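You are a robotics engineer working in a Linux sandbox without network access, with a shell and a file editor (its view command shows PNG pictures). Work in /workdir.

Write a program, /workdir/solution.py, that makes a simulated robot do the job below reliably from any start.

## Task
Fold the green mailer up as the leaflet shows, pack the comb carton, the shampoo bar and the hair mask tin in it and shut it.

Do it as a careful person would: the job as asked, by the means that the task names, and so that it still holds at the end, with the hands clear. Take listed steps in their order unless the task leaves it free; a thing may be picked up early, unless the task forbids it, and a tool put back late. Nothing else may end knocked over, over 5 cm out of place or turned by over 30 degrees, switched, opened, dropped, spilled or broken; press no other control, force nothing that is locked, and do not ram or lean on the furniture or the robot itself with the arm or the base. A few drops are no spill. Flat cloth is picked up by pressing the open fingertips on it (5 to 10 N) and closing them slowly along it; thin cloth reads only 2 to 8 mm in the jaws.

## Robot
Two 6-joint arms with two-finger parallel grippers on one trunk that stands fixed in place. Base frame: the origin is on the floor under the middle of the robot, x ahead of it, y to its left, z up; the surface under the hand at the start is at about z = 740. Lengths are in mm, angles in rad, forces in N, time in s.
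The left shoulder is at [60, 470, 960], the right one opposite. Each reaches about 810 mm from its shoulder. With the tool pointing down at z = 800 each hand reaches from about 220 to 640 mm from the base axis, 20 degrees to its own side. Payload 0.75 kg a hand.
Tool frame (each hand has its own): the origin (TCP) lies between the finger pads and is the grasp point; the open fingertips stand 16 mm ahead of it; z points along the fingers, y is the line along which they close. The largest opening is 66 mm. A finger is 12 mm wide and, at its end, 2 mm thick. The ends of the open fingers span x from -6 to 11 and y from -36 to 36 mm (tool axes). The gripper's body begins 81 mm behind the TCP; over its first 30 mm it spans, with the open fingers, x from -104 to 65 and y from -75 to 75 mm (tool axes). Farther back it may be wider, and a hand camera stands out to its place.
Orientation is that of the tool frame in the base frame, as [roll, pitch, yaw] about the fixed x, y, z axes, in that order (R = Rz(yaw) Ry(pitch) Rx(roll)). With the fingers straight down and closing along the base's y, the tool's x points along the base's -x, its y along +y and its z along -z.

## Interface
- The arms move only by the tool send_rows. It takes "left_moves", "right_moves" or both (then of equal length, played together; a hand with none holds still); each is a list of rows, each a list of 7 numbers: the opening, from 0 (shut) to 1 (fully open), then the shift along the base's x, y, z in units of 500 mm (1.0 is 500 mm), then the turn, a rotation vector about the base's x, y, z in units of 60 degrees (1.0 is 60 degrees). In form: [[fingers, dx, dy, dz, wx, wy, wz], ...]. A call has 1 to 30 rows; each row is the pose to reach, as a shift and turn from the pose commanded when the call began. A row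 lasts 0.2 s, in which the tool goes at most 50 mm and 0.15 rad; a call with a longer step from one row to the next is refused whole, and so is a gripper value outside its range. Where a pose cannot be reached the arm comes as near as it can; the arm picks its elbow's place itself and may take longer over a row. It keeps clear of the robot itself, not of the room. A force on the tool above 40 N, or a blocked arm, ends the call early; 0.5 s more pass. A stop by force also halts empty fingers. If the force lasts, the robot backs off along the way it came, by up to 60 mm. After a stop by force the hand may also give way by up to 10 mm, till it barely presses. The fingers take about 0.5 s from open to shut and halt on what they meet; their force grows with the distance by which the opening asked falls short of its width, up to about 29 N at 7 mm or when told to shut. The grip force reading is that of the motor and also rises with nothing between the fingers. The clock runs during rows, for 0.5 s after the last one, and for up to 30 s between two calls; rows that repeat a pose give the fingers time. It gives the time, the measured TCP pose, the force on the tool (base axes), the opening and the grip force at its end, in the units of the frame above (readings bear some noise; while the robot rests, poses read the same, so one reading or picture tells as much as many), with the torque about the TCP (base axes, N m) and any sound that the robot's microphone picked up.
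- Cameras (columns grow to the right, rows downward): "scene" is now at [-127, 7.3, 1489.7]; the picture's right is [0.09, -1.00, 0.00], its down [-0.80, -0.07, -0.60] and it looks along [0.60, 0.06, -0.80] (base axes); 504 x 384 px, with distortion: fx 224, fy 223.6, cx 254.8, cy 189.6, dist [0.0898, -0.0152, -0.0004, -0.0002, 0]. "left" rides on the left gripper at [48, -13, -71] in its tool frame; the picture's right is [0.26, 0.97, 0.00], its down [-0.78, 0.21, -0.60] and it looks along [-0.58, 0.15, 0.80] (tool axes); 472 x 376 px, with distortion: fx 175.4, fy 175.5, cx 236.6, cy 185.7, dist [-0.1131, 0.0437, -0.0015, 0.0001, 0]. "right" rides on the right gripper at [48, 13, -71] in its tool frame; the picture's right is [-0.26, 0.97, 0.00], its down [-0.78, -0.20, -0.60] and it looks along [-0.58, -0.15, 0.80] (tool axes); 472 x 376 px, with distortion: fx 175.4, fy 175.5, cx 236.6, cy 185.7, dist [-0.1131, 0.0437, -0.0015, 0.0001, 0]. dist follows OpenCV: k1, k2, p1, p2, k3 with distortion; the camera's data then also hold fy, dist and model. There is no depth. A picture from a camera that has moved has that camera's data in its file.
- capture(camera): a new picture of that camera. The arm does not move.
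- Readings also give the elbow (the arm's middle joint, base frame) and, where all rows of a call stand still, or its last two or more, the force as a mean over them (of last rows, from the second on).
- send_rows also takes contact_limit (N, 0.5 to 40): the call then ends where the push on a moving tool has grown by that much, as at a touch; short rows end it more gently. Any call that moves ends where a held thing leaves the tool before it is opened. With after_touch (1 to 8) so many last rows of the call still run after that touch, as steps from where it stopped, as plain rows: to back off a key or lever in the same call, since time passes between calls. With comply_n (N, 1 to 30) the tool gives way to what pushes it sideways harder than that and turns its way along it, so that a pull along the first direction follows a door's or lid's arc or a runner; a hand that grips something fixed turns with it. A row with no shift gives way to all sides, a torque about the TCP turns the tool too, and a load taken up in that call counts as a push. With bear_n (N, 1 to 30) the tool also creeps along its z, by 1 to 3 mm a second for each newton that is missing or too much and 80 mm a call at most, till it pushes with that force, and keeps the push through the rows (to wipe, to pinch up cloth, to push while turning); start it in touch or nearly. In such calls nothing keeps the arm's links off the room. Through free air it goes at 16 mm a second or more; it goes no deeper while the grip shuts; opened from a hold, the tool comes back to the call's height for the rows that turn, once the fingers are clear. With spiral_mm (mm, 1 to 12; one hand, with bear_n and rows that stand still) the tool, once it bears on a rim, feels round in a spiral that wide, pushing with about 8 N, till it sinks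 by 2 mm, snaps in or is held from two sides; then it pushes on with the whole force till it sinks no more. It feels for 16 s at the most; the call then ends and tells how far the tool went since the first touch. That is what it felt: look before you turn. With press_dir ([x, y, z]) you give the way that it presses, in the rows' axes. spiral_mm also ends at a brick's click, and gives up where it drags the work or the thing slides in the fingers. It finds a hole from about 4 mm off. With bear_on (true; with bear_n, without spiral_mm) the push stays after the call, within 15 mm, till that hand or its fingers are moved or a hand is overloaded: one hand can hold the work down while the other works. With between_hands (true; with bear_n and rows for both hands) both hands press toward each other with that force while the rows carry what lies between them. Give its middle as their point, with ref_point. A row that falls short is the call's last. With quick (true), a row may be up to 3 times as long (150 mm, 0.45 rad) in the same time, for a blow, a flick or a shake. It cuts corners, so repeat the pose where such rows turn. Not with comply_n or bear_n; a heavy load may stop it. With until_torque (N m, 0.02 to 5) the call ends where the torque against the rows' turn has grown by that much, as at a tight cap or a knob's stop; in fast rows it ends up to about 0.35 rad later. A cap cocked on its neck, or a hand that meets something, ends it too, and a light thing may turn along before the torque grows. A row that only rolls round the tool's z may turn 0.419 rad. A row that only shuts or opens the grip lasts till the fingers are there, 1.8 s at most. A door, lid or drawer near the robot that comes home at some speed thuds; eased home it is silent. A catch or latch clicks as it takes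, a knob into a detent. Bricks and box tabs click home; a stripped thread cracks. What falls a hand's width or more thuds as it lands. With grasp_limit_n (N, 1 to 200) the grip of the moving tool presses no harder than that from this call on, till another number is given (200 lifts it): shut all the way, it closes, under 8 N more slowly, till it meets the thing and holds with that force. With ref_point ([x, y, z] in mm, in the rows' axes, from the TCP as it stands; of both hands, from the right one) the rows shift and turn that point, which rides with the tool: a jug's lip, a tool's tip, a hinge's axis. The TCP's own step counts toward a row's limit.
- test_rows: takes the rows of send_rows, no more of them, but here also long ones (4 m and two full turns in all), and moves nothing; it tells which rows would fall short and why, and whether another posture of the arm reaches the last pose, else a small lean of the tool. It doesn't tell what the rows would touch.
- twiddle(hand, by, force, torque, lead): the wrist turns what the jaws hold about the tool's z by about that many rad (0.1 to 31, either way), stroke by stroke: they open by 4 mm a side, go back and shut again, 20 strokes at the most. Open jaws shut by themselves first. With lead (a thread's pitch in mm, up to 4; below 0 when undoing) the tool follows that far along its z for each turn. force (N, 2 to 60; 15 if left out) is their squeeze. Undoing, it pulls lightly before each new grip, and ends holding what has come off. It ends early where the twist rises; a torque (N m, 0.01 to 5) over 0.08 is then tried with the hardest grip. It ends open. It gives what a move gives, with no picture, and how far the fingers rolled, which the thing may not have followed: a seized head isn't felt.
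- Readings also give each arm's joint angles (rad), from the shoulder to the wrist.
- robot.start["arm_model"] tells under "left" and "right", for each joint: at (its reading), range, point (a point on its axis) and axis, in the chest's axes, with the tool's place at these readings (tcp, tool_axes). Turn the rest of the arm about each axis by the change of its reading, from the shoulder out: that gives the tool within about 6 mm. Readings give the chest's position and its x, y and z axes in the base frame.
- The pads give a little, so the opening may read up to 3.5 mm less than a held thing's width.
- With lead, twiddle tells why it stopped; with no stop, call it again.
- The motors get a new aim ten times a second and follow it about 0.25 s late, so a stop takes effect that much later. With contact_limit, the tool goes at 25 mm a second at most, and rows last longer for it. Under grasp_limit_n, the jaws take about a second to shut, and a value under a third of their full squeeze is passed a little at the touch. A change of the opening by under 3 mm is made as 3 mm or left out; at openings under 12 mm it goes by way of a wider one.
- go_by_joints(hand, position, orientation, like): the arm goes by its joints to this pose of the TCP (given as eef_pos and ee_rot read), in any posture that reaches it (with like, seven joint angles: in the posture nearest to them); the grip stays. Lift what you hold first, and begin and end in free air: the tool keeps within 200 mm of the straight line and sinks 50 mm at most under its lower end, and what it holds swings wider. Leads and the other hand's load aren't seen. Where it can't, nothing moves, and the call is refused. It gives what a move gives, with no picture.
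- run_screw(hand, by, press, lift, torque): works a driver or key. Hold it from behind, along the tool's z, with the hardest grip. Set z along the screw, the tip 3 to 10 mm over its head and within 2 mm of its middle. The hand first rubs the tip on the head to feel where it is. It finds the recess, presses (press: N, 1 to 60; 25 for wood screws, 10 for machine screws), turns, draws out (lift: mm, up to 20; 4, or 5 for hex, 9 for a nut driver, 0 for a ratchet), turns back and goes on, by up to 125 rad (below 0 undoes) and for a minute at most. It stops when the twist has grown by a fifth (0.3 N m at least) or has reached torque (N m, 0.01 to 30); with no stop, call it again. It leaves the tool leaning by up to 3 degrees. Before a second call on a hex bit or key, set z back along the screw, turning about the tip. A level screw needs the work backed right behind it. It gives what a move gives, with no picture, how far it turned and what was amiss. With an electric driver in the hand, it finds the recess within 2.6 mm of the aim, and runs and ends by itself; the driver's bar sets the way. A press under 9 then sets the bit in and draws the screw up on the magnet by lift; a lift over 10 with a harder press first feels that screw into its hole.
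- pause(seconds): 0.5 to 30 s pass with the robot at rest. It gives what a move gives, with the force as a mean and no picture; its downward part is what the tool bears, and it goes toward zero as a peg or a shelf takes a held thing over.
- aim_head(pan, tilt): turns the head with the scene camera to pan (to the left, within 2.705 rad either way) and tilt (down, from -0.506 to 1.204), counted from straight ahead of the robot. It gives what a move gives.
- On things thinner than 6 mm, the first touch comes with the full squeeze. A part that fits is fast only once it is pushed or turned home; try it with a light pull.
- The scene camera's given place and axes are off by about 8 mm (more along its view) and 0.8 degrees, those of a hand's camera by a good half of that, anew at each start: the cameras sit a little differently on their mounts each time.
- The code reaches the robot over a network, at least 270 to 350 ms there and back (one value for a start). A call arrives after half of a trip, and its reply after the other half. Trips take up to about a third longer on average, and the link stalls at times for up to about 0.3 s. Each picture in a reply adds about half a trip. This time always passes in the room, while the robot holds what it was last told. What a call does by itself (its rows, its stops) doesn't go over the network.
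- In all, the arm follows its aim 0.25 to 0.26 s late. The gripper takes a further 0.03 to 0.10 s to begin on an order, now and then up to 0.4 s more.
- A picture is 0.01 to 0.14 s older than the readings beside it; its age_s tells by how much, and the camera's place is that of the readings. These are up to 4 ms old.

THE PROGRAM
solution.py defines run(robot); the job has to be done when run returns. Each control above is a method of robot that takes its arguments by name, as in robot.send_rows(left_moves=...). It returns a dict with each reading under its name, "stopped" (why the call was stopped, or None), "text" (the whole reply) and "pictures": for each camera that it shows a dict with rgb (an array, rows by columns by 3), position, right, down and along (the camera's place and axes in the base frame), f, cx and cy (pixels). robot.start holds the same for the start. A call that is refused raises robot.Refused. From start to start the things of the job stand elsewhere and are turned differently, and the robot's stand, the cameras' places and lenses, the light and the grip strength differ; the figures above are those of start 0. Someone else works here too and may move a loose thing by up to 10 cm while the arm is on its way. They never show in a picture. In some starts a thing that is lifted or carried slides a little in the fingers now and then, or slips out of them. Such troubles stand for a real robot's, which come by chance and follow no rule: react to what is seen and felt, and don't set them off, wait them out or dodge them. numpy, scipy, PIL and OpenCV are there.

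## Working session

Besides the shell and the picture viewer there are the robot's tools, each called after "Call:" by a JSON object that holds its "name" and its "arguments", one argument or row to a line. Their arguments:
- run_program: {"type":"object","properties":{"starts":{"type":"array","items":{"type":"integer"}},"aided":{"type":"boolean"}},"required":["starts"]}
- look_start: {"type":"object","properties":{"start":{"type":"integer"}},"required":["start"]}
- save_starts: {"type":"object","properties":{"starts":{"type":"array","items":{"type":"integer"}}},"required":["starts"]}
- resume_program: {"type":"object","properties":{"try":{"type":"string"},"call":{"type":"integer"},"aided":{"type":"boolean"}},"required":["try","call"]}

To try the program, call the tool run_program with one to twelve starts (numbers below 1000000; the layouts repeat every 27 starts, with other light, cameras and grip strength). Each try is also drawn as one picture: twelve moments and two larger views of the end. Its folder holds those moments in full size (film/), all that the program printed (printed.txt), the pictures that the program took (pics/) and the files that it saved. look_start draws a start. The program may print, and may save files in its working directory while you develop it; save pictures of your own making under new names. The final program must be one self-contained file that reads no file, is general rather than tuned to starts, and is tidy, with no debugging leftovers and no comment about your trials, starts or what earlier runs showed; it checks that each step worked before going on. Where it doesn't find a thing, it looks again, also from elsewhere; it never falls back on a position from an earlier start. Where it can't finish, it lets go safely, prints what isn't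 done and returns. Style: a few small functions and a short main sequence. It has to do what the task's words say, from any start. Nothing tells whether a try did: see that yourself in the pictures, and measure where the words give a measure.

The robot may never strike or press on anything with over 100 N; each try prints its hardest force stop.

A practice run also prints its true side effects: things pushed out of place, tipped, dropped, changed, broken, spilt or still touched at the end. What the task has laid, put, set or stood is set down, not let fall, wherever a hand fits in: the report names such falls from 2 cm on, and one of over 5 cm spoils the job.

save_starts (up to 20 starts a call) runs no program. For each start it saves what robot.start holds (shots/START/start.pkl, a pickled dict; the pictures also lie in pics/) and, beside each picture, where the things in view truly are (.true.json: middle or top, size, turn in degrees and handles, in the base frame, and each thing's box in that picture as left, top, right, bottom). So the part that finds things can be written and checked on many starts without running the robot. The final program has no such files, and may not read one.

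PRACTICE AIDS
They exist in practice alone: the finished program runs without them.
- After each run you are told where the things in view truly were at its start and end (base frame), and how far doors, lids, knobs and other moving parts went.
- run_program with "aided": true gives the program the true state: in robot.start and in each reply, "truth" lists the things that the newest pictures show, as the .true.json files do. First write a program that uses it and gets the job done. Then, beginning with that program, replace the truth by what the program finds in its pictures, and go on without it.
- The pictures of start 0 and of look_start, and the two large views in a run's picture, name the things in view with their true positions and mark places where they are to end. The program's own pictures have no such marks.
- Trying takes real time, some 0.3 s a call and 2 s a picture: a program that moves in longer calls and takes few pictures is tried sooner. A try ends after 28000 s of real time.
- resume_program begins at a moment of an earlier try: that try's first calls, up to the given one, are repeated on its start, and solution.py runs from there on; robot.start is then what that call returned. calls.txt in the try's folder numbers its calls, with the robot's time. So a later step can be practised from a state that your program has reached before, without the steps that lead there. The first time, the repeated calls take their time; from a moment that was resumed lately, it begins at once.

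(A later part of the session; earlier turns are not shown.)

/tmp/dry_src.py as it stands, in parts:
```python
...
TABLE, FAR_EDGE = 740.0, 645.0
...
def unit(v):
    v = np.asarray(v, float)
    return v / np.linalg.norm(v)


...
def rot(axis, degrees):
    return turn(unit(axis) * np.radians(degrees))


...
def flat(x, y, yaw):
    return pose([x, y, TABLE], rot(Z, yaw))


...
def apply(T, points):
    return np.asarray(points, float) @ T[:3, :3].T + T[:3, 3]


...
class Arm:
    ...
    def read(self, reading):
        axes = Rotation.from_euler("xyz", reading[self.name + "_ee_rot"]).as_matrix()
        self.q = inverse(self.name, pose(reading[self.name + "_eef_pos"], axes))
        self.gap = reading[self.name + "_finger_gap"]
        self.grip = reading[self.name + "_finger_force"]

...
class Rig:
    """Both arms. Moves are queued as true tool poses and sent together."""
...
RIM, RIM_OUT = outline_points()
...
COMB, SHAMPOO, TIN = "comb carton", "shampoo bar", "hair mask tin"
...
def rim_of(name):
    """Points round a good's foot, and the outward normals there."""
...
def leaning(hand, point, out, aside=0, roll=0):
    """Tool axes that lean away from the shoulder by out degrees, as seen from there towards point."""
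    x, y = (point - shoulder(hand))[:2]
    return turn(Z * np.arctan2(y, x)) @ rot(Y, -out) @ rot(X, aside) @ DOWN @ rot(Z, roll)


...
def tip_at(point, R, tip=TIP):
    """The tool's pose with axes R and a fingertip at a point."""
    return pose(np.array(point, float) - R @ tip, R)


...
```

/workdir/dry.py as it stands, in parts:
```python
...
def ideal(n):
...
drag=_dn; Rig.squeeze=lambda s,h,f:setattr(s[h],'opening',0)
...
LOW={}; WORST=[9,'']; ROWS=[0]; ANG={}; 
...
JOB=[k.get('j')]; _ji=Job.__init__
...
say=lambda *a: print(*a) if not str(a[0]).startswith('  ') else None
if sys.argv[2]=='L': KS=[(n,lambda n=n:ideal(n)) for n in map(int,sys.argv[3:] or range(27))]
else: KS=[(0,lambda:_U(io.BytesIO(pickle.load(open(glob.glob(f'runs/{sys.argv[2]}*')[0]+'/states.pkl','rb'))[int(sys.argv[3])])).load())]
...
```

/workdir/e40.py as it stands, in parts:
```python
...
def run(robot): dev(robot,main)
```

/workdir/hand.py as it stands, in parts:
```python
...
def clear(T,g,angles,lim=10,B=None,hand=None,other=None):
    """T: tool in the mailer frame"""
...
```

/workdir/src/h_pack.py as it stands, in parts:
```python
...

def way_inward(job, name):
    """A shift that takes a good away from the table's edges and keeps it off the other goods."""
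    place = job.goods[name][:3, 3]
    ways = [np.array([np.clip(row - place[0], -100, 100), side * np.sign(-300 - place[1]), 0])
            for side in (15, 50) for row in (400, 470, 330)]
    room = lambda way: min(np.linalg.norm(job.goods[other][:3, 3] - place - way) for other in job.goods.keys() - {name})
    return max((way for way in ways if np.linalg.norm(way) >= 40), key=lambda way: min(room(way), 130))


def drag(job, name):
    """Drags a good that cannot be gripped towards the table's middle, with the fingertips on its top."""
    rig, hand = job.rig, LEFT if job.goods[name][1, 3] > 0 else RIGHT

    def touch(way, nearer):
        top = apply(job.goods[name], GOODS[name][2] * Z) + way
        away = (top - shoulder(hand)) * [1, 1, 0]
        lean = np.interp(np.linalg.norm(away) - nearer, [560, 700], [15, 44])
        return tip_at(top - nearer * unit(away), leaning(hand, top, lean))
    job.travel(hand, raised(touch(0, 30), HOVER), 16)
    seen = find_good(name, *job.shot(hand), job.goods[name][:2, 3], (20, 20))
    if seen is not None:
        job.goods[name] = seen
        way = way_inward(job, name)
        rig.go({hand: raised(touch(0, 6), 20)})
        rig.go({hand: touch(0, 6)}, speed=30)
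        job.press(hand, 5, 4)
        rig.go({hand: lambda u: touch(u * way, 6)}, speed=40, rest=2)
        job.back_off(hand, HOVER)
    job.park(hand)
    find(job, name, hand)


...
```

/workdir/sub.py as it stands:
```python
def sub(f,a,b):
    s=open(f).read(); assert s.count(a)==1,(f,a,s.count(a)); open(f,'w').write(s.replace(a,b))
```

View /workdir/runs/138_start350/film.png

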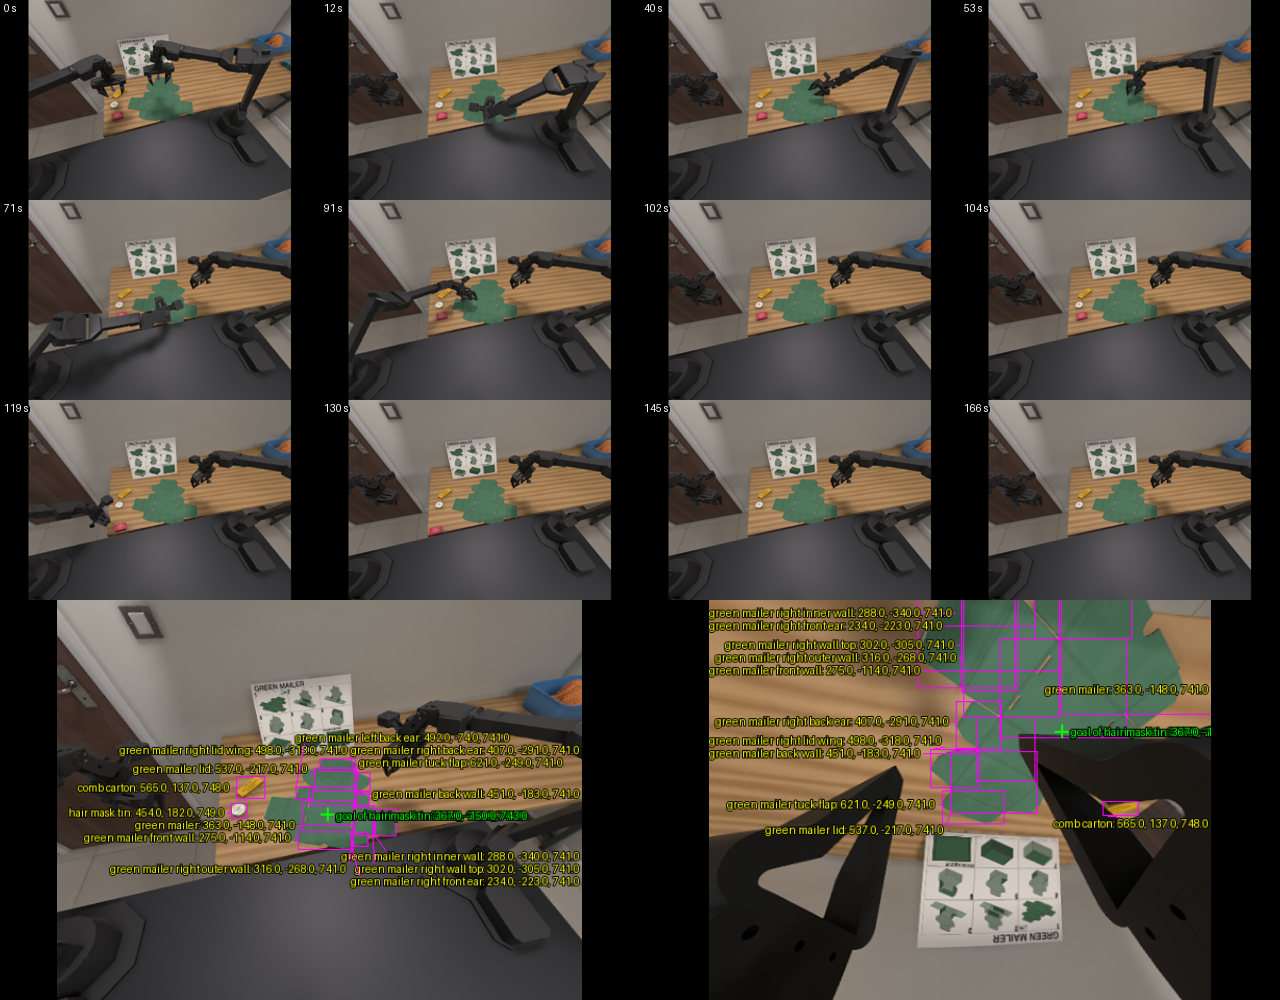

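```bash
cd /workdir; cat hand.py | head -60; grep -n "195\|860\|880" src/*.py
```

```text
from lib import *
def boxpts(x,y,z,n=8):
    g=grid(*[np.linspace(a,b,max(2,int((b-a)/n)+1)) for a,b in (x,y,z)]); 
    return g[(np.isin(g[:,0],x)|np.isin(g[:,1],y)|np.isin(g[:,2],z))]
def handpts(g):
    P={}
    f=[]
    for d in np.arange(0,82,3.):
        for s in (1,-1):
            for x in np.linspace(-5-d*.28,5+d*.28,5):
                for y in (0,2+min(d*.44,32)): f.append([2.5+x,s*(g/2+y),16-d])
    f=np.array(f); P['tip']=f[f[:,2]>3]; P['fing']=f[f[:,2]<=3]
    w=max(62,g/2+42)
    P['rail']=boxpts((-30,30),(-w,w),(-111,-70)); P['body']=boxpts((-35,35),(-35,35),(-210,-111))
    P['mount']=boxpts((-104,-30),(-22,22),(-140,-88)); P['cam']=boxpts((30,65),(-28,28),(-111,-68))
    return P
def pdist(name,T,pts):
    p=apply(inv(T),pts); poly=np.array(PANELS[name][3],float); a=poly; b=np.roll(poly,-1,0); d=b-a
    r=p[:,None,:2]-a; t=np.clip((r*d).sum(2)/(d*d).sum(1),0,1); e=np.linalg.norm(r-t[...,None]*d,axis=2).min(1)
    ins=((d[:,0]*r[...,1]-d[:,1]*r[...,0])>=0).all(1)
    return np.hypot(np.where(ins,0,e),np.maximum(abs(p[:,2]-1.5)-1.5,0)).min()
def clear(T,g,angles,lim=10,B=None,hand=None,other=None):
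    """T: tool in the mailer frame"""
    out=[]; PP=panel_poses(angles); H={k:apply(T,v) for k,v in handpts(g).items()}
    for k,p in H.items():
        for n in PANELS:
            d=pdist(n,PP[n],p)
            if d<lim and k!='tip': out.append('%s-%s %.0f'%(k,n,d))
        if p[:,2].min()<lim and k not in('tip','fing'): out.append('%s-table %.0f'%(k,p[:,2].min()))
        if B is not None:
            b=apply(B,p); m=(b[:,2]<850)&(b[:,2]>780)
            if m.any() and b[m,0].min()<200: out.append('%s-platform %.0f'%(k,b[m,0].min()))
    if hand: out.append('margin %.2f'%margin(inverse(hand,B@T)))
    if other:
        from scipy.spatial import cKDTree
        out.append('other %.0f'%cKDTree(apply(other[0],np.vstack(list(handpts(other[1]).values())))).query(np.vstack(list(H.values())))[0].min())
    return out
I=np.eye(4)
src/d_cal.py:30:        T[2, 3] += max(0, floor - hull[:, 2].min(), 880 - hull[hull[:, 0] < 215, 2].min(initial=880))
src/h_pack.py:30:    gaps = [high[high[:, 2] < 860, 0].min(initial=999) - 195, max(640, T[0, 3] + 90) - high[:, 0].max()]
```

```bash
cd /workdir; python3 - <<'EOF'
from sub import sub
sub('src/h_pack.py','''        lean = np.interp(np.linalg.norm(away) - nearer, [560, 700], [15, 44])
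        return tip_at(top - nearer * unit(away), leaning(hand, top, lean))
''','''        lean = np.interp(np.linalg.norm(away) - nearer, [560, 700], [15, 44])
        off_stand = rot(Y, np.interp(top[0], [250, 310], [20, 0]))
        return tip_at(top - nearer * unit(away), off_stand @ leaning(hand, top, lean))
''')
EOF
cat > dg2.py <<'EOF'
import sys,glob,pickle,json
sys.argv=['dry.py','e40.py','L']
s=open('dry.py').read(); exec(s[:s.index("if sys.argv[2]=='L'")]); NOHIT=True
Rig.go=_go
for y in (260,200,140,60,-20,-600,-700,-800):
  for x in (230,250,275,300,400,560,620):
    k=ideal(0); j=k['j']; JOB[0]=j; j.goods={COMB:flat(900,900,0),TIN:flat(900,900,0),SHAMPOO:flat(x,y,90)}; LOW.clear(); print((x,y),end=' ')
    try: drag(j,SHAMPOO); j.rig.run(); print({k:int(v) for k,v in LOW.items() if v<{'margin':8,'plat':195,'far':-740,'low':15,'hh':30}[k.split('.')[-1]]},flush=True)
    except Failed as e: print('FAILED',e)
EOF
python3 dg2.py
```

```text
(230, 260) DRAG [100. -15.   0.] {'l.plat': 179}
(250, 260) DRAG [100. -15.   0.] {}
(275, 260) DRAG [100. -15.   0.] {}
(300, 260) DRAG [100. -15.   0.] {}
(400, 260) DRAG [ 70. -15.   0.] {}
(560, 260) DRAG [-100.  -15.    0.] {}
(620, 260) DRAG [-100.  -15.    0.] {}
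(230, 200) DRAG [100. -15.   0.] {'l.plat': 185}
(250, 200) DRAG [100. -15.   0.] {}
(275, 200) DRAG [100. -15.   0.] {}
(300, 200) DRAG [100. -15.   0.] {}
(400, 200) DRAG [ 70. -15.   0.] {}
(560, 200) DRAG [-100.  -15.    0.] {}
(620, 200) DRAG [-100.  -15.    0.] {}
(230, 140) DRAG [100. -15.   0.] {'l.plat': 190}
(250, 140) DRAG [100. -15.   0.] {}
(275, 140) DRAG [100. -15.   0.] {}
(300, 140) DRAG [100. -15.   0.] {}
(400, 140) DRAG [ 70. -15.   0.] {}
(560, 140) DRAG [-100.  -15.    0.] {}
(620, 140) DRAG [-100.  -15.    0.] {}
(230, 60) DRAG [100. -15.   0.] {}
(250, 60) DRAG [100. -15.   0.] {}
(275, 60) DRAG [100. -15.   0.] {}
(300, 60) DRAG [100. -15.   0.] {}
(400, 60) DRAG [ 70. -15.   0.] {}
(560, 60) DRAG [-100.  -15.    0.] {}
(620, 60) DRAG [-100.  -15.    0.] {}
(230, -20) DRAG [100. -15.   0.] {}
(250, -20) DRAG [100. -15.   0.] {}
(275, -20) DRAG [100. -15.   0.] {}
(300, -20) DRAG [100. -15.   0.] {}
(400, -20) DRAG [ 70. -15.   0.] {}
(560, -20) DRAG [-100.  -15.    0.] {}
(620, -20) DRAG [-100.  -15.    0.] {}
(230, -600) DRAG [100.  15.   0.] {'r.margin': 2, 'r.plat': 170}
(250, -600) DRAG [100.  15.   0.] {'r.margin': 3, 'r.plat': 188}
(275, -600) DRAG [100.  15.   0.] {'r.margin': 3}
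(300, -600) DRAG [100.  15.   0.] {'r.margin': 3}
(400, -600) DRAG [70. 15.  0.] {}
(560, -600) DRAG [-100.   15.    0.] {}
(620, -600) DRAG [-100.   15.    0.] {}
(230, -700) DRAG [100.  15.   0.] {'r.plat': 181}
(250, -700) DRAG [100.  15.   0.] {}
(275, -700) DRAG [100.  15.   0.] {}
(300, -700) DRAG [100.  15.   0.] {}
(400, -700) DRAG [70. 15.  0.] {}
(560, -700) DRAG [-100.   15.    0.] {}
(620, -700) DRAG [-100.   15.    0.] {}
(230, -800) DRAG [100.  15.   0.] {'r.plat': 190}
(250, -800) DRAG [100.  15.   0.] {}
(275, -800) DRAG [100.  15.   0.] {}
(300, -800) DRAG [100.  15.   0.] {}
(400, -800) DRAG [70. 15.  0.] {}
(560, -800) DRAG [-100.   15.    0.] {}
(620, -800) DRAG [-100.   15.    0.] {}
```

```bash
cd /workdir; cat src/c_model.py; sed -n 1,40p src/f_walls.py
```

```text
# ------------------------------------------------------------ mailer model
# The mailer's own frame: origin under the middle of its floor, x to its right, y to its lid.

def mirrored(half):
    return half + [(-x, y) for x, y in half[::-1]]


def panel_table():
    """name: (parent, point of the crease, direction in which the panel lies from it, outline)."""
    table = {
        "floor": (None, (0, 0), (0, 1), mirrored([(93, -59), (93, 59)])),
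        "front": ("floor", (0, -59), (0, -1), mirrored([(10, -130), (90, -130), (90, -59)])),
        "back": ("floor", (0, 59), (0, 1), mirrored([(90, 59), (90, 130)])),
        "lid": ("back", (0, 130), (0, 1), mirrored([(82, 130), (82, 245)])),
        "tuck": ("lid", (0, 245), (0, 1), mirrored([(76, 245), (76, 290), (73.6, 299), (67, 305.6), (58, 308)]))}
    ear = [(90, 62.5), (143, 62.5), (143, 111), (118, 126.5), (90, 128)]
    for side, s in (("right", 1), ("left", -1)):
        for name, parent, outline in (
                ("front ear", "front", [(x, -y) for x, y in ear[::-1]]), ("back ear", "back", ear),
                ("outer", "floor", [(93, -60.5), (164, -60.5), (164, 60.5), (93, 60.5)]),
                ("top", side + " outer", [(164, -57), (171, -57), (171, 57), (164, 57)]),
                ("inner", side + " top", [(171, -55), (241, -55), (241, 55), (171, 55)]),
                ("wing", "lid", [(82, 133), (96, 136), (108, 142), (125, 157), (143, 180), (143, 215), (82, 237)])):
            table[f"{side} {name}"] = (parent, (s * outline[0][0], 0), (s, 0), [(s * x, y) for x, y in outline[::s]])
    return table


PANELS = panel_table()


def panel_poses(angles):
    """For each panel, the move from its place in the flat blank to its place at these crease angles."""
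    poses = {None: np.eye(4)}
    for name, (parent, point, way, _) in PANELS.items():
        crease = pose([*point, 1.5])
        poses[name] = poses[parent] @ crease @ pose(R=rot([way[1], -way[0], 0], angles.get(name, 0))) @ inv(crease)
    return poses


# ------------------------------------------------ the front and back walls
# Card springs back, so each crease is bent well past its place. The right hand holds the mailer by HANDLE.

HANDLE = "right back ear"
STATION_FRONT = flat(370, -50, -142)
FRONT_AXES = axes(50, 55, -35)


def peel_handle(job, force):
    """One fingertip presses beside the ear's crease, the other lifts its edge by friction. Tells whether it is up."""
    rig = job.rig
    grip = lambda angle, z, shift: raised(job.box @ job.panel(HANDLE, {HANDLE: angle}) @ tip_at(
        [146.5 - shift, 88, 0], axes(2.9, 180, 270), TIP - 30 * Y), z)
    job.hover(RIGHT, lambda: grip(-1.5, 30, 0), 60)
    top = max(a for a in range(25, 51, 5) if a == 25 or margin(rig[RIGHT].joints(grip(a, 6, 0))) > 0.06)
    rig.go({RIGHT: grip(-1.5, -1, 0)}, speed=40)
    job.press(RIGHT, force)
    with suppress(Stopped):
        rig.run()
        rig.go({RIGHT: lambda u: grip(mix(-1.5, 2, u), -2, 2 * u)}, speed=4, opening={RIGHT: 40})
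        rig.go({RIGHT: lambda u: grip(mix(2, top, u), -2, 2.5)}, speed=60)
        rig.run(grasp_limit_n=7)
    rig.go({RIGHT: grip(top, 6, 2.5)}, opening={RIGHT: rig[RIGHT].gap + 6}, push={RIGHT: [0, 0, 0]}, rest=1)
    rig.go({RIGHT: grip(top / 2, 55, 0)})
    rig.run(grasp_limit_n=200)
    job.angles[HANDLE] = 18
    job.locate({HANDLE: 12})
    return job.angles[HANDLE] > 8


def handle_grip(job, angle):
    return job.box @ job.panel(HANDLE, {HANDLE: angle}) @ tip_at([127, 88, 1.5], axes(90, 180, 270))


def take_handle(job):
    """Slips a finger under the peeled ear, pinches it and stands it up."""
    rig, R = job.rig, axes(50, 180, 270)
    low = lambda x, z: job.box @ tip_at([x, 88, z], R, finger(R, -Z, 28))
```

```bash
cd /workdir; grep -n "RIM" src/*.py
```

```text
src/c_see.py:28:RIM, RIM_OUT = outline_points()
src/c_see.py:78:    pairs = RIM[::3] + np.array([-inset, inset])[:, None, None] * RIM_OUT[::3]
src/c_see.py:89:    pixels = project(picture, camera, RIM)
src/c_see.py:90:    along = project(picture, camera, RIM + np.cross(RIM_OUT, Z)) - pixels
src/c_see.py:92:    normals *= np.sign(np.sum(normals * (project(picture, camera, RIM + RIM_OUT) - pixels), 1, keepdims=True))
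src/c_see.py:99:    return RIM[found], pixels[found] + shift[:, None] * normals[found], normals[found]
src/e_job.py:108:            return pose([min(0, limit - apply(box, RIM)[:, 0].max()), 0, lift * min(1, 8 * u, 8 - 8 * u)]) @ box @ grip
```

```bash
cd /workdir; python3 - <<'EOF'
s=open('src/h_pack.py').read()
a=s.index('def way_inward'); b=s.index('def drag(')
s=s[:a]+'''def way_inward(job, name):
    """A shift that takes a good away from the table's edges, and keeps it off the mailer and the other goods."""
    place = job.goods[name][:3, 3]
    ways = [np.clip([x, y, TABLE] - place, [-100, -60, 0], [100, 60, 0])
            for y in ((150, 200, 100) if place[1] > -300 else (-700, -640)) for x in (400, 470, 330)]
    others = np.vstack([apply(job.box, RIM)] + [apply(job.goods[g], rim_of(g)[0]) for g in job.goods.keys() - {name}])
    room = lambda way: min(90, np.linalg.norm(others - place - way, axis=1).min())
    return max((way for way in ways if np.linalg.norm(way) > 40), key=room)


'''+s[b:]
s=s.replace('"""Drags a good that cannot be gripped towards the table\'s middle, with the fingertips on its top."""','"""Drags a good that cannot be gripped further onto the table, with the fingertips on its top."""')
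open('src/h_pack.py','w').write(s)
EOF
awk 'length>120' src/*.py; python3 dg2.py | grep -v "{}"; (timeout 400 python3 dg.py 1 150 > v/dg1.txt 2>&1 &) ; timeout 400 python3 dg.py 2 150 > v/dg2.txt 2>&1; sleep 3; wc -l v/dg?.txt; grep -h -v "ok {}" v/dg?.txt; grep -h DRAG v/dg?.txt | grep "ok {}" | sort -n | cut -c1-110
```

```text
(230, 260) DRAG [100. -60.   0.] {'l.plat': 179}
(230, 200) DRAG [100. -50.   0.] {'l.plat': 185}
(230, 140) DRAG [100.  10.   0.] {'l.plat': 190}
(230, -600) DRAG [100. -60.   0.] {'r.margin': 7, 'r.plat': 170}
(250, -600) DRAG [100. -60.   0.] {'r.margin': 7, 'r.plat': 188}
(275, -600) DRAG [100. -60.   0.] {'r.margin': 5}
(300, -600) DRAG [100. -60.   0.] {'r.margin': 4}
(230, -700) DRAG [100.   0.   0.] {'r.plat': 181}
(230, -800) DRAG [100.  60.   0.] {'r.plat': 190}
 119 v/dg1.txt
 119 v/dg2.txt
 238 total
21 comb carton [676.   1.] FAILED the left hand cannot reach [664.  10. 789.] _go1 1856 {'comb carton': [676.0, 1.0], 'shampoo bar': [440.0, -640.0], 'hair mask tin': [320.0, -640.0]}
7 comb carton [659. -19.] DRAG [-100.   60.    0.] ok {'r.margin': -6}
21 comb carton [677.   7.] FAILED the left hand cannot reach [665.  16. 789.] _go1 1856 {'comb carton': [677.0, 7.0], 'shampoo bar': [440.0, -640.0], 'hair mask tin': [320.0, -640.0]}
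0 shampoo bar [255. 149.] DRAG [ 75. -49.   0.] ok {}
2 comb carton [588. 159.] DRAG [-100.   -9.    0.] ok {}
2 comb carton [589.  95.] DRAG [-100.   55.    0.] ok {}
2 comb carton [608.  72.] DRAG [-100.   60.    0.] ok {}
4 comb carton [661. 172.] DRAG [-100.   28.    0.] ok {}
4 comb carton [664. 109.] DRAG [-100.   60.    0.] ok {}
4 hair mask tin [426. 267.] DRAG [-100.   52.    0.] ok {}
4 hair mask tin [440. 253.] DRAG [-100.    2.    0.] ok {}
4 hair mask tin [450. 225.] DRAG [-100.   52.    0.] ok {}
4 hair mask tin [491. 166.] DRAG [-100.   52.    0.] ok {}
4 hair mask tin [566. 243.] DRAG [-100.   52.    0.] ok {}
4 hair mask tin [582. 275.] DRAG [-100.   52.    0.] ok {}
4 shampoo bar [289. 159.] DRAG [-100.    2.    0.] ok {}
4 shampoo bar [428. 173.] DRAG [-100.    2.    0.] ok {}
6 shampoo bar [240. 214.] DRAG [100. -14.   0.] ok {}
8 comb carton [616. 122.] DRAG [-100.   60.    0.] ok {}
8 comb carton [643. 136.] DRAG [-100.   60.    0.] ok {}
12 comb carton [416. 237.] DRAG [-100.   60.    0.] ok {}
12 comb carton [461. 226.] DRAG [-100.   60.    0.] ok {}
12 comb carton [470. 243.] DRAG [-100.   60.    0.] ok {}
12 comb carton [487. 231.] DRAG [-100.   60.    0.] ok {}
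12 comb carton [499.  92.] DRAG [-100.   60.    0.] ok {}
12 hair mask tin [240.  66.] DRAG [-100.   60.    0.] ok {}
12 hair mask tin [259. 148.] DRAG [-100.   60.    0.] ok {}
12 hair mask tin [365.   9.] DRAG [-100.   60.    0.] ok {}
12 shampoo bar [657.  33.] DRAG [-100.   60.    0.] ok {}
17 comb carton [585.  35.] DRAG [-100.   60.    0.] ok {}
19 comb carton [632. 145.] DRAG [-100.   55.    0.] ok {}
21 hair mask tin [426.  68.] DRAG [-100.   60.    0.] ok {}
21 hair mask tin [461.  22.] DRAG [-100.   60.    0.] ok {}
21 hair mask tin [483.   6.] DRAG [-100.   60.    0.] ok {}
21 hair mask tin [494.   9.] DRAG [-100.   60.    0.] ok {}
21 hair mask tin [530.  20.] DRAG [-100.   60.    0.] ok {}
21 hair mask tin [594. 138.] DRAG [-100.   31.    0.] ok {}
21 shampoo bar [428. 156.] DRAG [-100.   60.    0.] ok {}
22 comb carton [603.  40.] DRAG [-100.   60.    0.] ok {}
22 shampoo bar [257. 124.] DRAG [73. 60.  0.] ok {}
22 shampoo bar [260. 158.] DRAG [70. 42.  0.] ok {}
23 comb carton [626. 113.] DRAG [-100.   60.    0.] ok {}
23 comb carton [656. 120.] DRAG [-100.   30.    0.] ok {}
```

```bash
cd /workdir; cat src/*.py > solution.py; python3 -c "import ast;ast.parse(open('solution.py').read())"; cp solution.py final_v5.py; rm -rf src_v11; cp -r src src_v11; wc -l solution.py
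```

```text
1734 solution.py
```

Call:
{"name": "run_program", "arguments": {
  "starts": [350,355,363,372]
}}

```text
start 350: the program ran to its end; ended at 967 s after 309 calls; force stops 0; side effects: none; picture: runs/139_start350/film.png
truly, at the start (base frame, mm): green mailer middle [363.0, -148.0, 741.0], turned -111.0 degrees; comb carton middle [565.0, 137.0, 748.0], turned 129.0 degrees; green mailer inside top [367.0, -150.0, 743.0], turned -111.0 degrees; shampoo bar middle [353.0, 166.0, 750.0], turned -88.0 degrees; hair mask tin middle [454.0, 182.0, 749.0], turned 131.0 degrees; green mailer left front ear middle [319.0, -6.0, 741.0], turned to -0.0 degrees (shut 90.0, open 0.0); green mailer left inner wall middle [438.0, 44.0, 741.0], turned to 0.0 degrees (shut 90.0, open 0.0); green mailer front wall middle [275.0, -114.0, 741.0], turned to 0.0 degrees (shut 90.0, open 0.0); green mailer left wall top middle [424.0, 8.0, 741.0], turned to 0.0 degrees (shut 90.0, open 0.0); green mailer left outer wall middle [410.0, -28.0, 741.0], turned to -0.0 degrees (shut 90.0, open 0.0); green mailer right front ear middle [234.0, -223.0, 741.0], turned to -0.0 degrees (shut 90.0, open 0.0); green mailer back wall middle [451.0, -183.0, 741.0], turned to -0.0 degrees (shut 90.0, open 0.0); green mailer right outer wall middle [316.0, -268.0, 741.0], turned to -0.0 degrees (shut 90.0, open 0.0); green mailer right wall top middle [302.0, -305.0, 741.0], turned to 0.0 degrees (shut 90.0, open 0.0); green mailer left back ear middle [492.0, -74.0, 741.0], turned to 0.0 degrees (shut 90.0, open 0.0); green mailer right back ear middle [407.0, -291.0, 741.0], turned to 0.0 degrees (shut 90.0, open 0.0)
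truly, at the end (base frame, mm): green mailer right wall top middle [409.0, -105.0, 813.0], turned to 89.1 degrees (shut 90.0, open 0.0); green mailer right outer wall middle [409.0, -109.0, 777.0], turned to 89.6 degrees (shut 90.0, open 0.0); green mailer left wall top middle [403.0, 75.0, 812.0], turned to 94.0 degrees (shut 90.0, open 0.0); green mailer right inner wall middle [409.0, -102.0, 778.0], turned to 90.3 degrees (shut 90.0, open 0.0); green mailer left outer wall middle [403.0, 78.0, 777.0], turned to 89.6 degrees (shut 90.0, open 0.0); green mailer left inner wall middle [403.0, 71.0, 777.0], turned to 85.4 degrees (shut 90.0, open 0.0); green mailer lid middle [406.0, -15.0, 810.0], turned to 91.2 degrees (shut 90.0, open 0.0); green mailer front wall middle [347.0, -17.0, 777.0], turned to 89.3 degrees (shut 90.0, open 0.0)
truly, parts that move: green mailer left front ear turns from 90 (shut) to 0 (open) degrees: -0 at the start, -71.7 to 127.1 on the way, 89.5 at the end; green mailer left inner wall turns from 90 (shut) to 0 (open) degrees: 0 at the start, 0 to 111 on the way, 85.4 at the end; green mailer front wall turns from 90 (shut) to 0 (open) degrees: 0 at the start, 0 to 159.5 on the way, 89.3 at the end; green mailer left wall top turns from 90 (shut) to 0 (open) degrees: 0 at the start, 0 to 98.9 on the way, 94 at the end; green mailer left outer wall turns from 90 (shut) to 0 (open) degrees: -0 at the start, -0 to 90.3 on the way, 89.6 at the end; green mailer right front ear turns from 90 (shut) to 0 (open) degrees: -0 at the start, -71.7 to 124.1 on the way, 89.5 at the end; green mailer back wall turns from 90 (shut) to 0 (open) degrees: -0 at the start, -0.5 to 92.3 on the way, 91.1 at the end; green mailer right outer wall turns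 from 90 (shut) to 0 (open) degrees: -0 at the start, -0 to 90.3 on the way, 89.6 at the end
The mailer is folded, packed and shut.

start 355: the program ran to its end; ended at 994 s after 328 calls; force stops 0; side effects: none; picture: runs/139_start355/film.png
truly, at the start (base frame, mm): green mailer middle [336.0, -100.0, 741.0], turned -71.0 degrees; comb carton middle [579.0, 148.0, 748.0], turned -115.0 degrees; green mailer inside top [340.0, -98.0, 743.0], turned -71.0 degrees; shampoo bar middle [340.0, 215.0, 750.0], turned 106.0 degrees; hair mask tin middle [505.0, 260.0, 749.0], turned 81.0 degrees; green mailer front wall middle [247.0, -131.0, 741.0], turned to 0.0 degrees (shut 90.0, open 0.0); green mailer left front ear middle [210.0, -20.0, 741.0], turned to -0.0 degrees (shut 90.0, open 0.0); green mailer left outer wall middle [294.0, 22.0, 741.0], turned to -0.0 degrees (shut 90.0, open 0.0); green mailer left inner wall middle [269.0, 95.0, 741.0], turned to 0.0 degrees (shut 90.0, open 0.0); green mailer left wall top middle [281.0, 59.0, 741.0], turned to 0.0 degrees (shut 90.0, open 0.0); green mailer back wall middle [426.0, -69.0, 741.0], turned to -0.0 degrees (shut 90.0, open 0.0); green mailer right front ear middle [287.0, -240.0, 741.0], turned to -0.0 degrees (shut 90.0, open 0.0); green mailer left back ear middle [386.0, 41.0, 741.0], turned to 0.0 degrees (shut 90.0, open 0.0); green mailer right outer wall middle [379.0, -222.0, 741.0], turned to -0.0 degrees (shut 90.0, open 0.0); green mailer left lid wing middle [478.0, 64.0, 741.0], turned to 0.0 degrees (shut 90.0, open 0.0); green mailer right wall top middle [391.0, -258.0, 741.0], turned to 0.0 degrees (shut 90.0, open 0.0)
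truly, at the end (base frame, mm): green mailer right wall top middle [417.0, -106.0, 813.0], turned to 89.8 degrees (shut 90.0, open 0.0); green mailer right outer wall middle [418.0, -109.0, 777.0], turned to 89.6 degrees (shut 90.0, open 0.0); green mailer left wall top middle [408.0, 74.0, 812.0], turned to 93.2 degrees (shut 90.0, open 0.0); green mailer right inner wall middle [417.0, -102.0, 778.0], turned to 89.6 degrees (shut 90.0, open 0.0); green mailer left outer wall middle [408.0, 78.0, 777.0], turned to 89.6 degrees (shut 90.0, open 0.0); green mailer left inner wall middle [408.0, 70.0, 777.0], turned to 86.2 degrees (shut 90.0, open 0.0); green mailer lid middle [413.0, -16.0, 810.0], turned to 91.2 degrees (shut 90.0, open 0.0); green mailer front wall middle [353.0, -19.0, 777.0], turned to 89.3 degrees (shut 90.0, open 0.0)
truly, parts that move: green mailer front wall turns from 90 (shut) to 0 (open) degrees: 0 at the start, 0 to 159.2 on the way, 89.3 at the end; green mailer left front ear turns from 90 (shut) to 0 (open) degrees: -0 at the start, -70.7 to 127.5 on the way, 89.5 at the end; green mailer left outer wall turns from 90 (shut) to 0 (open) degrees: -0 at the start, -0 to 90.3 on the way, 89.6 at the end; green mailer left inner wall turns from 90 (shut) to 0 (open) degrees: 0 at the start, 0 to 110.9 on the way, 86.2 at the end; green mailer left wall top turns from 90 (shut) to 0 (open) degrees: 0 at the start, 0 to 98.1 on the way, 93.2 at the end; green mailer back wall turns from 90 (shut) to 0 (open) degrees: -0 at the start, -0.6 to 92.3 on the way, 91.1 at the end; green mailer right front ear turns from 90 (shut) to 0 (open) degrees: -0 at the start, -70.7 to 123.1 on the way, 89.5 at the end; green mailer left back ear turns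 from 90 (shut) to 0 (open) degrees: 0 at the start, 0 to 105.7 on the way, 89.5 at the end
The mailer is folded, packed and shut.

start 363: the program ran to its end; ended at 950 s after 300 calls; force stops 0; side effects: none; picture: runs/139_start363/film.png
truly, at the start (base frame, mm): green mailer middle [357.0, -157.0, 741.0], turned -117.0 degrees; comb carton middle [441.0, 167.0, 748.0], turned -130.0 degrees; green mailer inside top [361.0, -158.0, 743.0], turned -117.0 degrees; shampoo bar middle [594.0, 53.0, 750.0], turned -111.0 degrees; hair mask tin middle [321.0, 94.0, 749.0], turned -115.0 degrees; green mailer back wall middle [442.0, -200.0, 741.0], turned to -0.0 degrees (shut 90.0, open 0.0); green mailer front wall middle [274.0, -114.0, 741.0], turned to 0.0 degrees (shut 90.0, open 0.0); green mailer left outer wall middle [416.0, -42.0, 741.0], turned to -0.0 degrees (shut 90.0, open 0.0); green mailer right outer wall middle [298.0, -271.0, 741.0], turned to -0.0 degrees (shut 90.0, open 0.0); green mailer left back ear middle [493.0, -96.0, 741.0], turned to 0.0 degrees (shut 90.0, open 0.0); green mailer right back ear middle [387.0, -303.0, 741.0], turned to 0.0 degrees (shut 90.0, open 0.0); green mailer lid middle [524.0, -242.0, 741.0], turned to -0.0 degrees (shut 90.0, open 0.0); green mailer left front ear middle [328.0, -11.0, 741.0], turned to -0.0 degrees (shut 90.0, open 0.0); green mailer right front ear middle [221.0, -218.0, 741.0], turned to -0.0 degrees (shut 90.0, open 0.0); green mailer left wall top middle [434.0, -7.0, 741.0], turned to 0.0 degrees (shut 90.0, open 0.0); green mailer right wall top middle [281.0, -306.0, 741.0], turned to 0.0 degrees (shut 90.0, open 0.0)
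truly, at the end (base frame, mm): green mailer right wall top middle [409.0, -107.0, 813.0], turned to 89.3 degrees (shut 90.0, open 0.0); green mailer right outer wall middle [409.0, -111.0, 777.0], turned to 89.6 degrees (shut 90.0, open 0.0); green mailer right inner wall middle [409.0, -104.0, 778.0], turned to 90.1 degrees (shut 90.0, open 0.0); green mailer left wall top middle [403.0, 73.0, 812.0], turned to 93.8 degrees (shut 90.0, open 0.0); green mailer left outer wall middle [403.0, 76.0, 777.0], turned to 89.6 degrees (shut 90.0, open 0.0); green mailer left inner wall middle [403.0, 69.0, 777.0], turned to 85.6 degrees (shut 90.0, open 0.0); green mailer lid middle [406.0, -17.0, 810.0], turned to 91.2 degrees (shut 90.0, open 0.0); green mailer front wall middle [347.0, -19.0, 777.0], turned to 89.3 degrees (shut 90.0, open 0.0)
truly, parts that move: green mailer back wall turns from 90 (shut) to 0 (open) degrees: -0 at the start, -0.7 to 92.4 on the way, 91.1 at the end; green mailer front wall turns from 90 (shut) to 0 (open) degrees: 0 at the start, 0 to 160.1 on the way, 89.3 at the end; green mailer left outer wall turns from 90 (shut) to 0 (open) degrees: -0 at the start, -0 to 90.3 on the way, 89.6 at the end; green mailer right outer wall turns from 90 (shut) to 0 (open) degrees: -0 at the start, -0.6 to 90.3 on the way, 89.6 at the end; green mailer left back ear turns from 90 (shut) to 0 (open) degrees: 0 at the start, 0 to 107.7 on the way, 89.5 at the end; green mailer right back ear turns from 90 (shut) to 0 (open) degrees: 0 at the start, 0 to 157.2 on the way, 89.5 at the end; green mailer lid turns from 90 (shut) to 0 (open) degrees: -0 at the start, -3.9 to 91.2 on the way, 91.2 at the end; green mailer left front ear turns from 90 (shut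) to 0 (open) degrees: -0 at the start, -73.6 to 127.3 on the way, 89.5 at the end
The mailer is folded, packed and shut.

start 372: the program ran to its end; ended at 1066 s after 349 calls; force stops 0; side effects: none; picture: runs/139_start372/film.png
truly, at the start (base frame, mm): green mailer middle [357.0, -160.0, 741.0], turned -104.0 degrees; comb carton middle [633.0, 69.0, 748.0], turned -169.0 degrees; green mailer inside top [361.0, -161.0, 743.0], turned -104.0 degrees; shampoo bar middle [480.0, 189.0, 750.0], turned -168.0 degrees; hair mask tin middle [510.0, 90.0, 749.0], turned -63.0 degrees; green mailer left inner wall middle [406.0, 40.0, 741.0], turned to 0.0 degrees (shut 90.0, open 0.0); green mailer left wall top middle [397.0, 3.0, 741.0], turned to 0.0 degrees (shut 90.0, open 0.0); green mailer left front ear middle [295.0, -25.0, 741.0], turned to -0.0 degrees (shut 90.0, open 0.0); green mailer left outer wall middle [388.0, -35.0, 741.0], turned to -0.0 degrees (shut 90.0, open 0.0); green mailer front wall middle [266.0, -138.0, 741.0], turned to 0.0 degrees (shut 90.0, open 0.0); green mailer right front ear middle [239.0, -251.0, 741.0], turned to -0.0 degrees (shut 90.0, open 0.0); green mailer right outer wall middle [326.0, -286.0, 741.0], turned to -0.0 degrees (shut 90.0, open 0.0); green mailer back wall middle [449.0, -183.0, 741.0], turned to -0.0 degrees (shut 90.0, open 0.0); green mailer right wall top middle [317.0, -323.0, 741.0], turned to 0.0 degrees (shut 90.0, open 0.0); green mailer right back ear middle [420.0, -296.0, 741.0], turned to 0.0 degrees (shut 90.0, open 0.0); green mailer left back ear middle [475.0, -70.0, 741.0], turned to 0.0 degrees (shut 90.0, open 0.0)
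truly, at the end (base frame, mm): green mailer right wall top middle [412.0, -110.0, 812.0], turned to 90.7 degrees (shut 90.0, open 0.0); green mailer right outer wall middle [412.0, -113.0, 777.0], turned to 89.6 degrees (shut 90.0, open 0.0); green mailer right inner wall middle [412.0, -106.0, 777.0], turned to 88.7 degrees (shut 90.0, open 0.0); green mailer left wall top middle [411.0, 70.0, 812.0], turned to 94.1 degrees (shut 90.0, open 0.0); green mailer left outer wall middle [411.0, 74.0, 777.0], turned to 89.6 degrees (shut 90.0, open 0.0); green mailer left inner wall middle [411.0, 67.0, 777.0], turned to 85.3 degrees (shut 90.0, open 0.0); green mailer lid middle [412.0, -20.0, 810.0], turned to 91.2 degrees (shut 90.0, open 0.0); green mailer front wall middle [352.0, -20.0, 777.0], turned to 89.3 degrees (shut 90.0, open 0.0)
truly, parts that move: green mailer left inner wall turns from 90 (shut) to 0 (open) degrees: 0 at the start, 0 to 107.9 on the way, 85.3 at the end; green mailer left wall top turns from 90 (shut) to 0 (open) degrees: 0 at the start, 0 to 98.5 on the way, 94.1 at the end; green mailer left front ear turns from 90 (shut) to 0 (open) degrees: -0 at the start, -68.6 to 126.8 on the way, 89.5 at the end; green mailer left outer wall turns from 90 (shut) to 0 (open) degrees: -0 at the start, -0 to 90.3 on the way, 89.6 at the end; green mailer front wall turns from 90 (shut) to 0 (open) degrees: 0 at the start, 0 to 158.7 on the way, 89.3 at the end; green mailer right front ear turns from 90 (shut) to 0 (open) degrees: -0 at the start, -68.6 to 123.2 on the way, 89.5 at the end; green mailer right outer wall turns from 90 (shut) to 0 (open) degrees: -0 at the start, -0 to 90.3 on the way, 89.6 at the end; green mailer back wall turns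 from 90 (shut) to 0 (open) degrees: -0 at the start, -0.4 to 92.3 on the way, 91.1 at the end
The mailer is folded, packed and shut.
```

View /workdir/runs/139_start350/film.png

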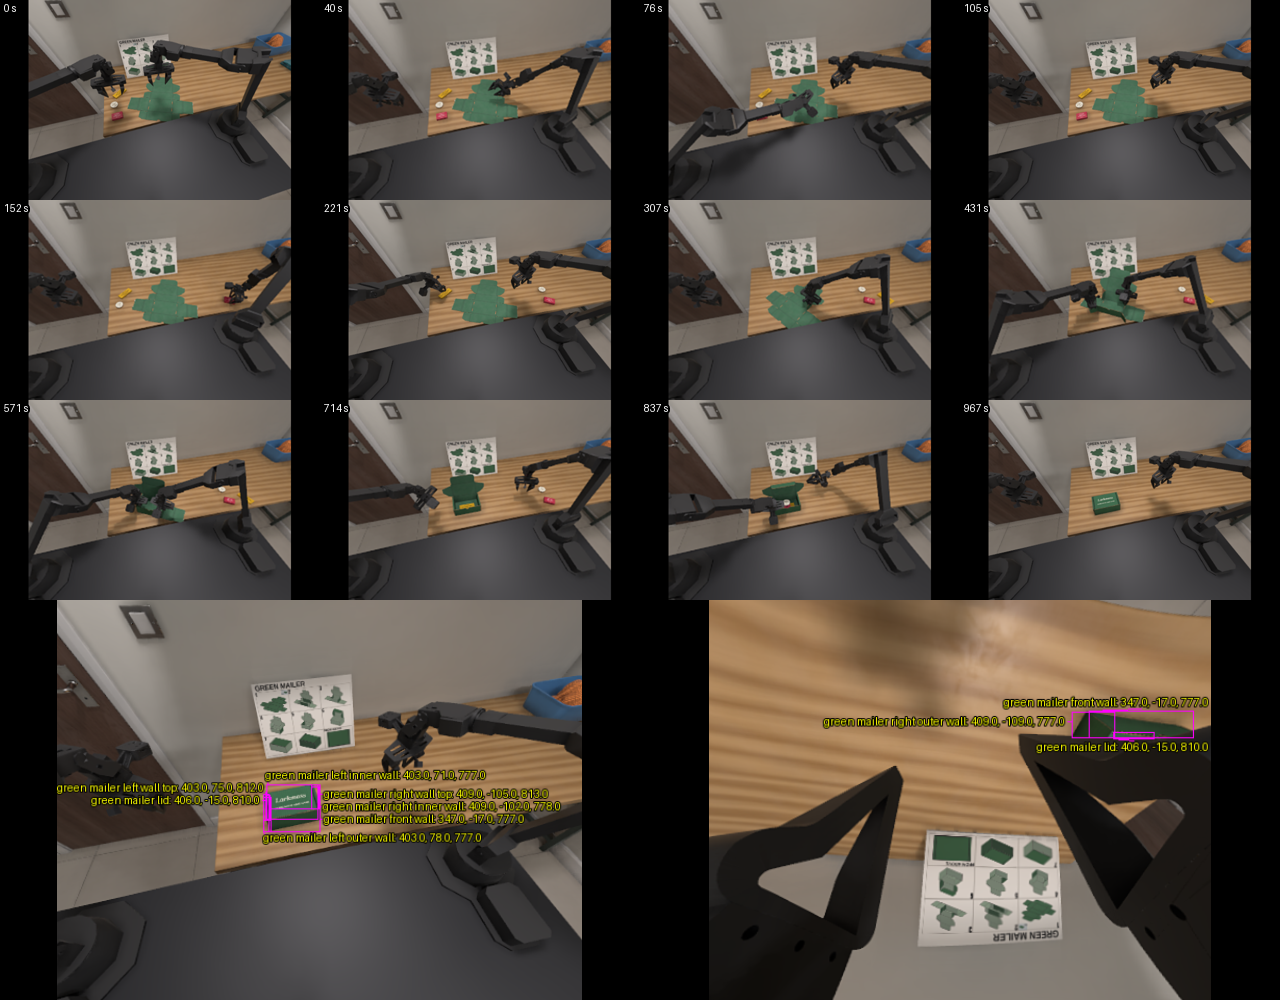

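```bash
cd /workdir; cat mont.py; ls runs/139_start350/pics | grep png | head -40 | tr '\n' ' '; ls runs/139_start350/film; sed -n 28,70p runs/139_start350/calls.txt | cut -c1-160
```

```text
import sys, cv2, numpy as np
def mont(files, out, cols=3, scale=1.0, labels=None):
    ims=[]
    for i,f in enumerate(files):
        im=cv2.imread(f) if isinstance(f,str) else f
        if scale!=1: im=cv2.resize(im,None,fx=scale,fy=scale,interpolation=cv2.INTER_CUBIC if scale>1 else cv2.INTER_AREA)
        im=im.copy()
        lab=labels[i] if labels else (f[-28:] if isinstance(f,str) else str(i))
        cv2.putText(im,lab,(3,12),cv2.FONT_HERSHEY_SIMPLEX,0.45,(0,255,255),1)
        ims.append(im)
    h=max(i.shape[0] for i in ims); w=max(i.shape[1] for i in ims)
    rows=(len(ims)+cols-1)//cols
    M=np.zeros((rows*h,cols*w,3),np.uint8)
    for k,im in enumerate(ims):
        M[k//cols*h:k//cols*h+im.shape[0],k%cols*w:k%cols*w+im.shape[1]]=im
    cv2.imwrite(out,M)
if __name__=='__main__':
    mont(sys.argv[4:],sys.argv[1],int(sys.argv[2]),float(sys.argv[3]))
000_left.png 000_right.png 000_scene.png 005_scene.png 007_right.png 010_right.png 012_right.png 018_right.png 023_right.png 026_right.png 029_right.png 033_left.png 036_left.png 038_left.png 041_left.png 044_left.png 047_left.png 050_left.png 052_scene.png 053_scene.png 054_scene.png 055_scene.png 056_scene.png 059_left.png 071_right.png 083_left.png 094_right.png 105_left.png 106_scene.png 108_left.png 109_scene.png 111_left.png 122_right.png 131_left.png 132_right.png 137_left.png 138_right.png 143_left.png 144_right.png 151_left.png 00_0s.png
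01_40s.png
02_76s.png
03_105s.png
04_152s.png
05_221s.png
06_307s.png
07_431s.png
08_571s.png
09_714s.png
10_837s.png
11_967s.png
28 76.1 s capture
29 80.2 s send_rows
30 80.5 s capture
31 85.5 s send_rows
32 85.8 s capture
33 91.5 s send_rows
34 91.9 s capture
35 97.1 s send_rows
36 97.4 s capture
37 102.2 s send_rows
38 102.5 s capture
39 103.8 s capture
40 104.3 s capture
41 104.8 s capture
42 105.4 s capture
43 112.1 s send_rows
44 112.4 s capture
45 115.1 s send_rows
46 118.5 s send_rows
47 120.4 s send_rows
48 122.3 s send_rows
49 124.4 s send_rows
50 126.1 s send_rows
51 133.1 s send_rows
52 135.7 s send_rows
53 136.1 s capture
54 138.9 s send_rows
55 142.6 s send_rows
56 144.4 s send_rows
57 149.9 s send_rows
58 151.9 s send_rows
59 153.6 s send_rows
60 161.1 s send_rows
61 164.4 s send_rows
62 164.8 s capture
63 167.5 s send_rows
64 170.5 s send_rows
65 172.4 s send_rows
66 174.8 s send_rows
67 176.9 s send_rows
68 178.6 s send_rows
69 185.7 s send_rows
70 188.2 s send_rows
```

```bash
cd /workdir; ls runs/138_start350/pics | grep png | tail -22 | tr '\n' ' '; python3 mont.py v/a.png 3 0.9 runs/139_start350/pics/056_scene.png runs/139_start350/pics/059_left.png runs/139_start350/pics/071_right.png $(ls runs/138_start350/pics/*.png | sed -n '23,28p'); sed -n 40,56p runs/138_start350/calls.txt
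```

```text
026_right.png 029_right.png 033_left.png 035_left.png 038_left.png 041_left.png 044_left.png 047_left.png 050_left.png 053_scene.png 054_scene.png 055_scene.png 056_scene.png 057_scene.png 060_left.png 064_left.png 068_scene.png 070_left.png 076_scene.png 078_scene.png 080_left.png 083_left.png 40 103.7 s capture
41 104.3 s capture
42 104.8 s capture
43 111.5 s send_rows
44 111.8 s capture
45 119.2 s send_rows
46 120.7 s send_rows
47 121.0 s capture
48 128.1 s send_rows
49 129.3 s send_rows
50 129.6 s capture
51 133.3 s send_rows
52 133.7 s capture
53 138.3 s send_rows
54 139.5 s go_by_joints
55 140.6 s go_by_joints
56 142.6 s send_rows
```

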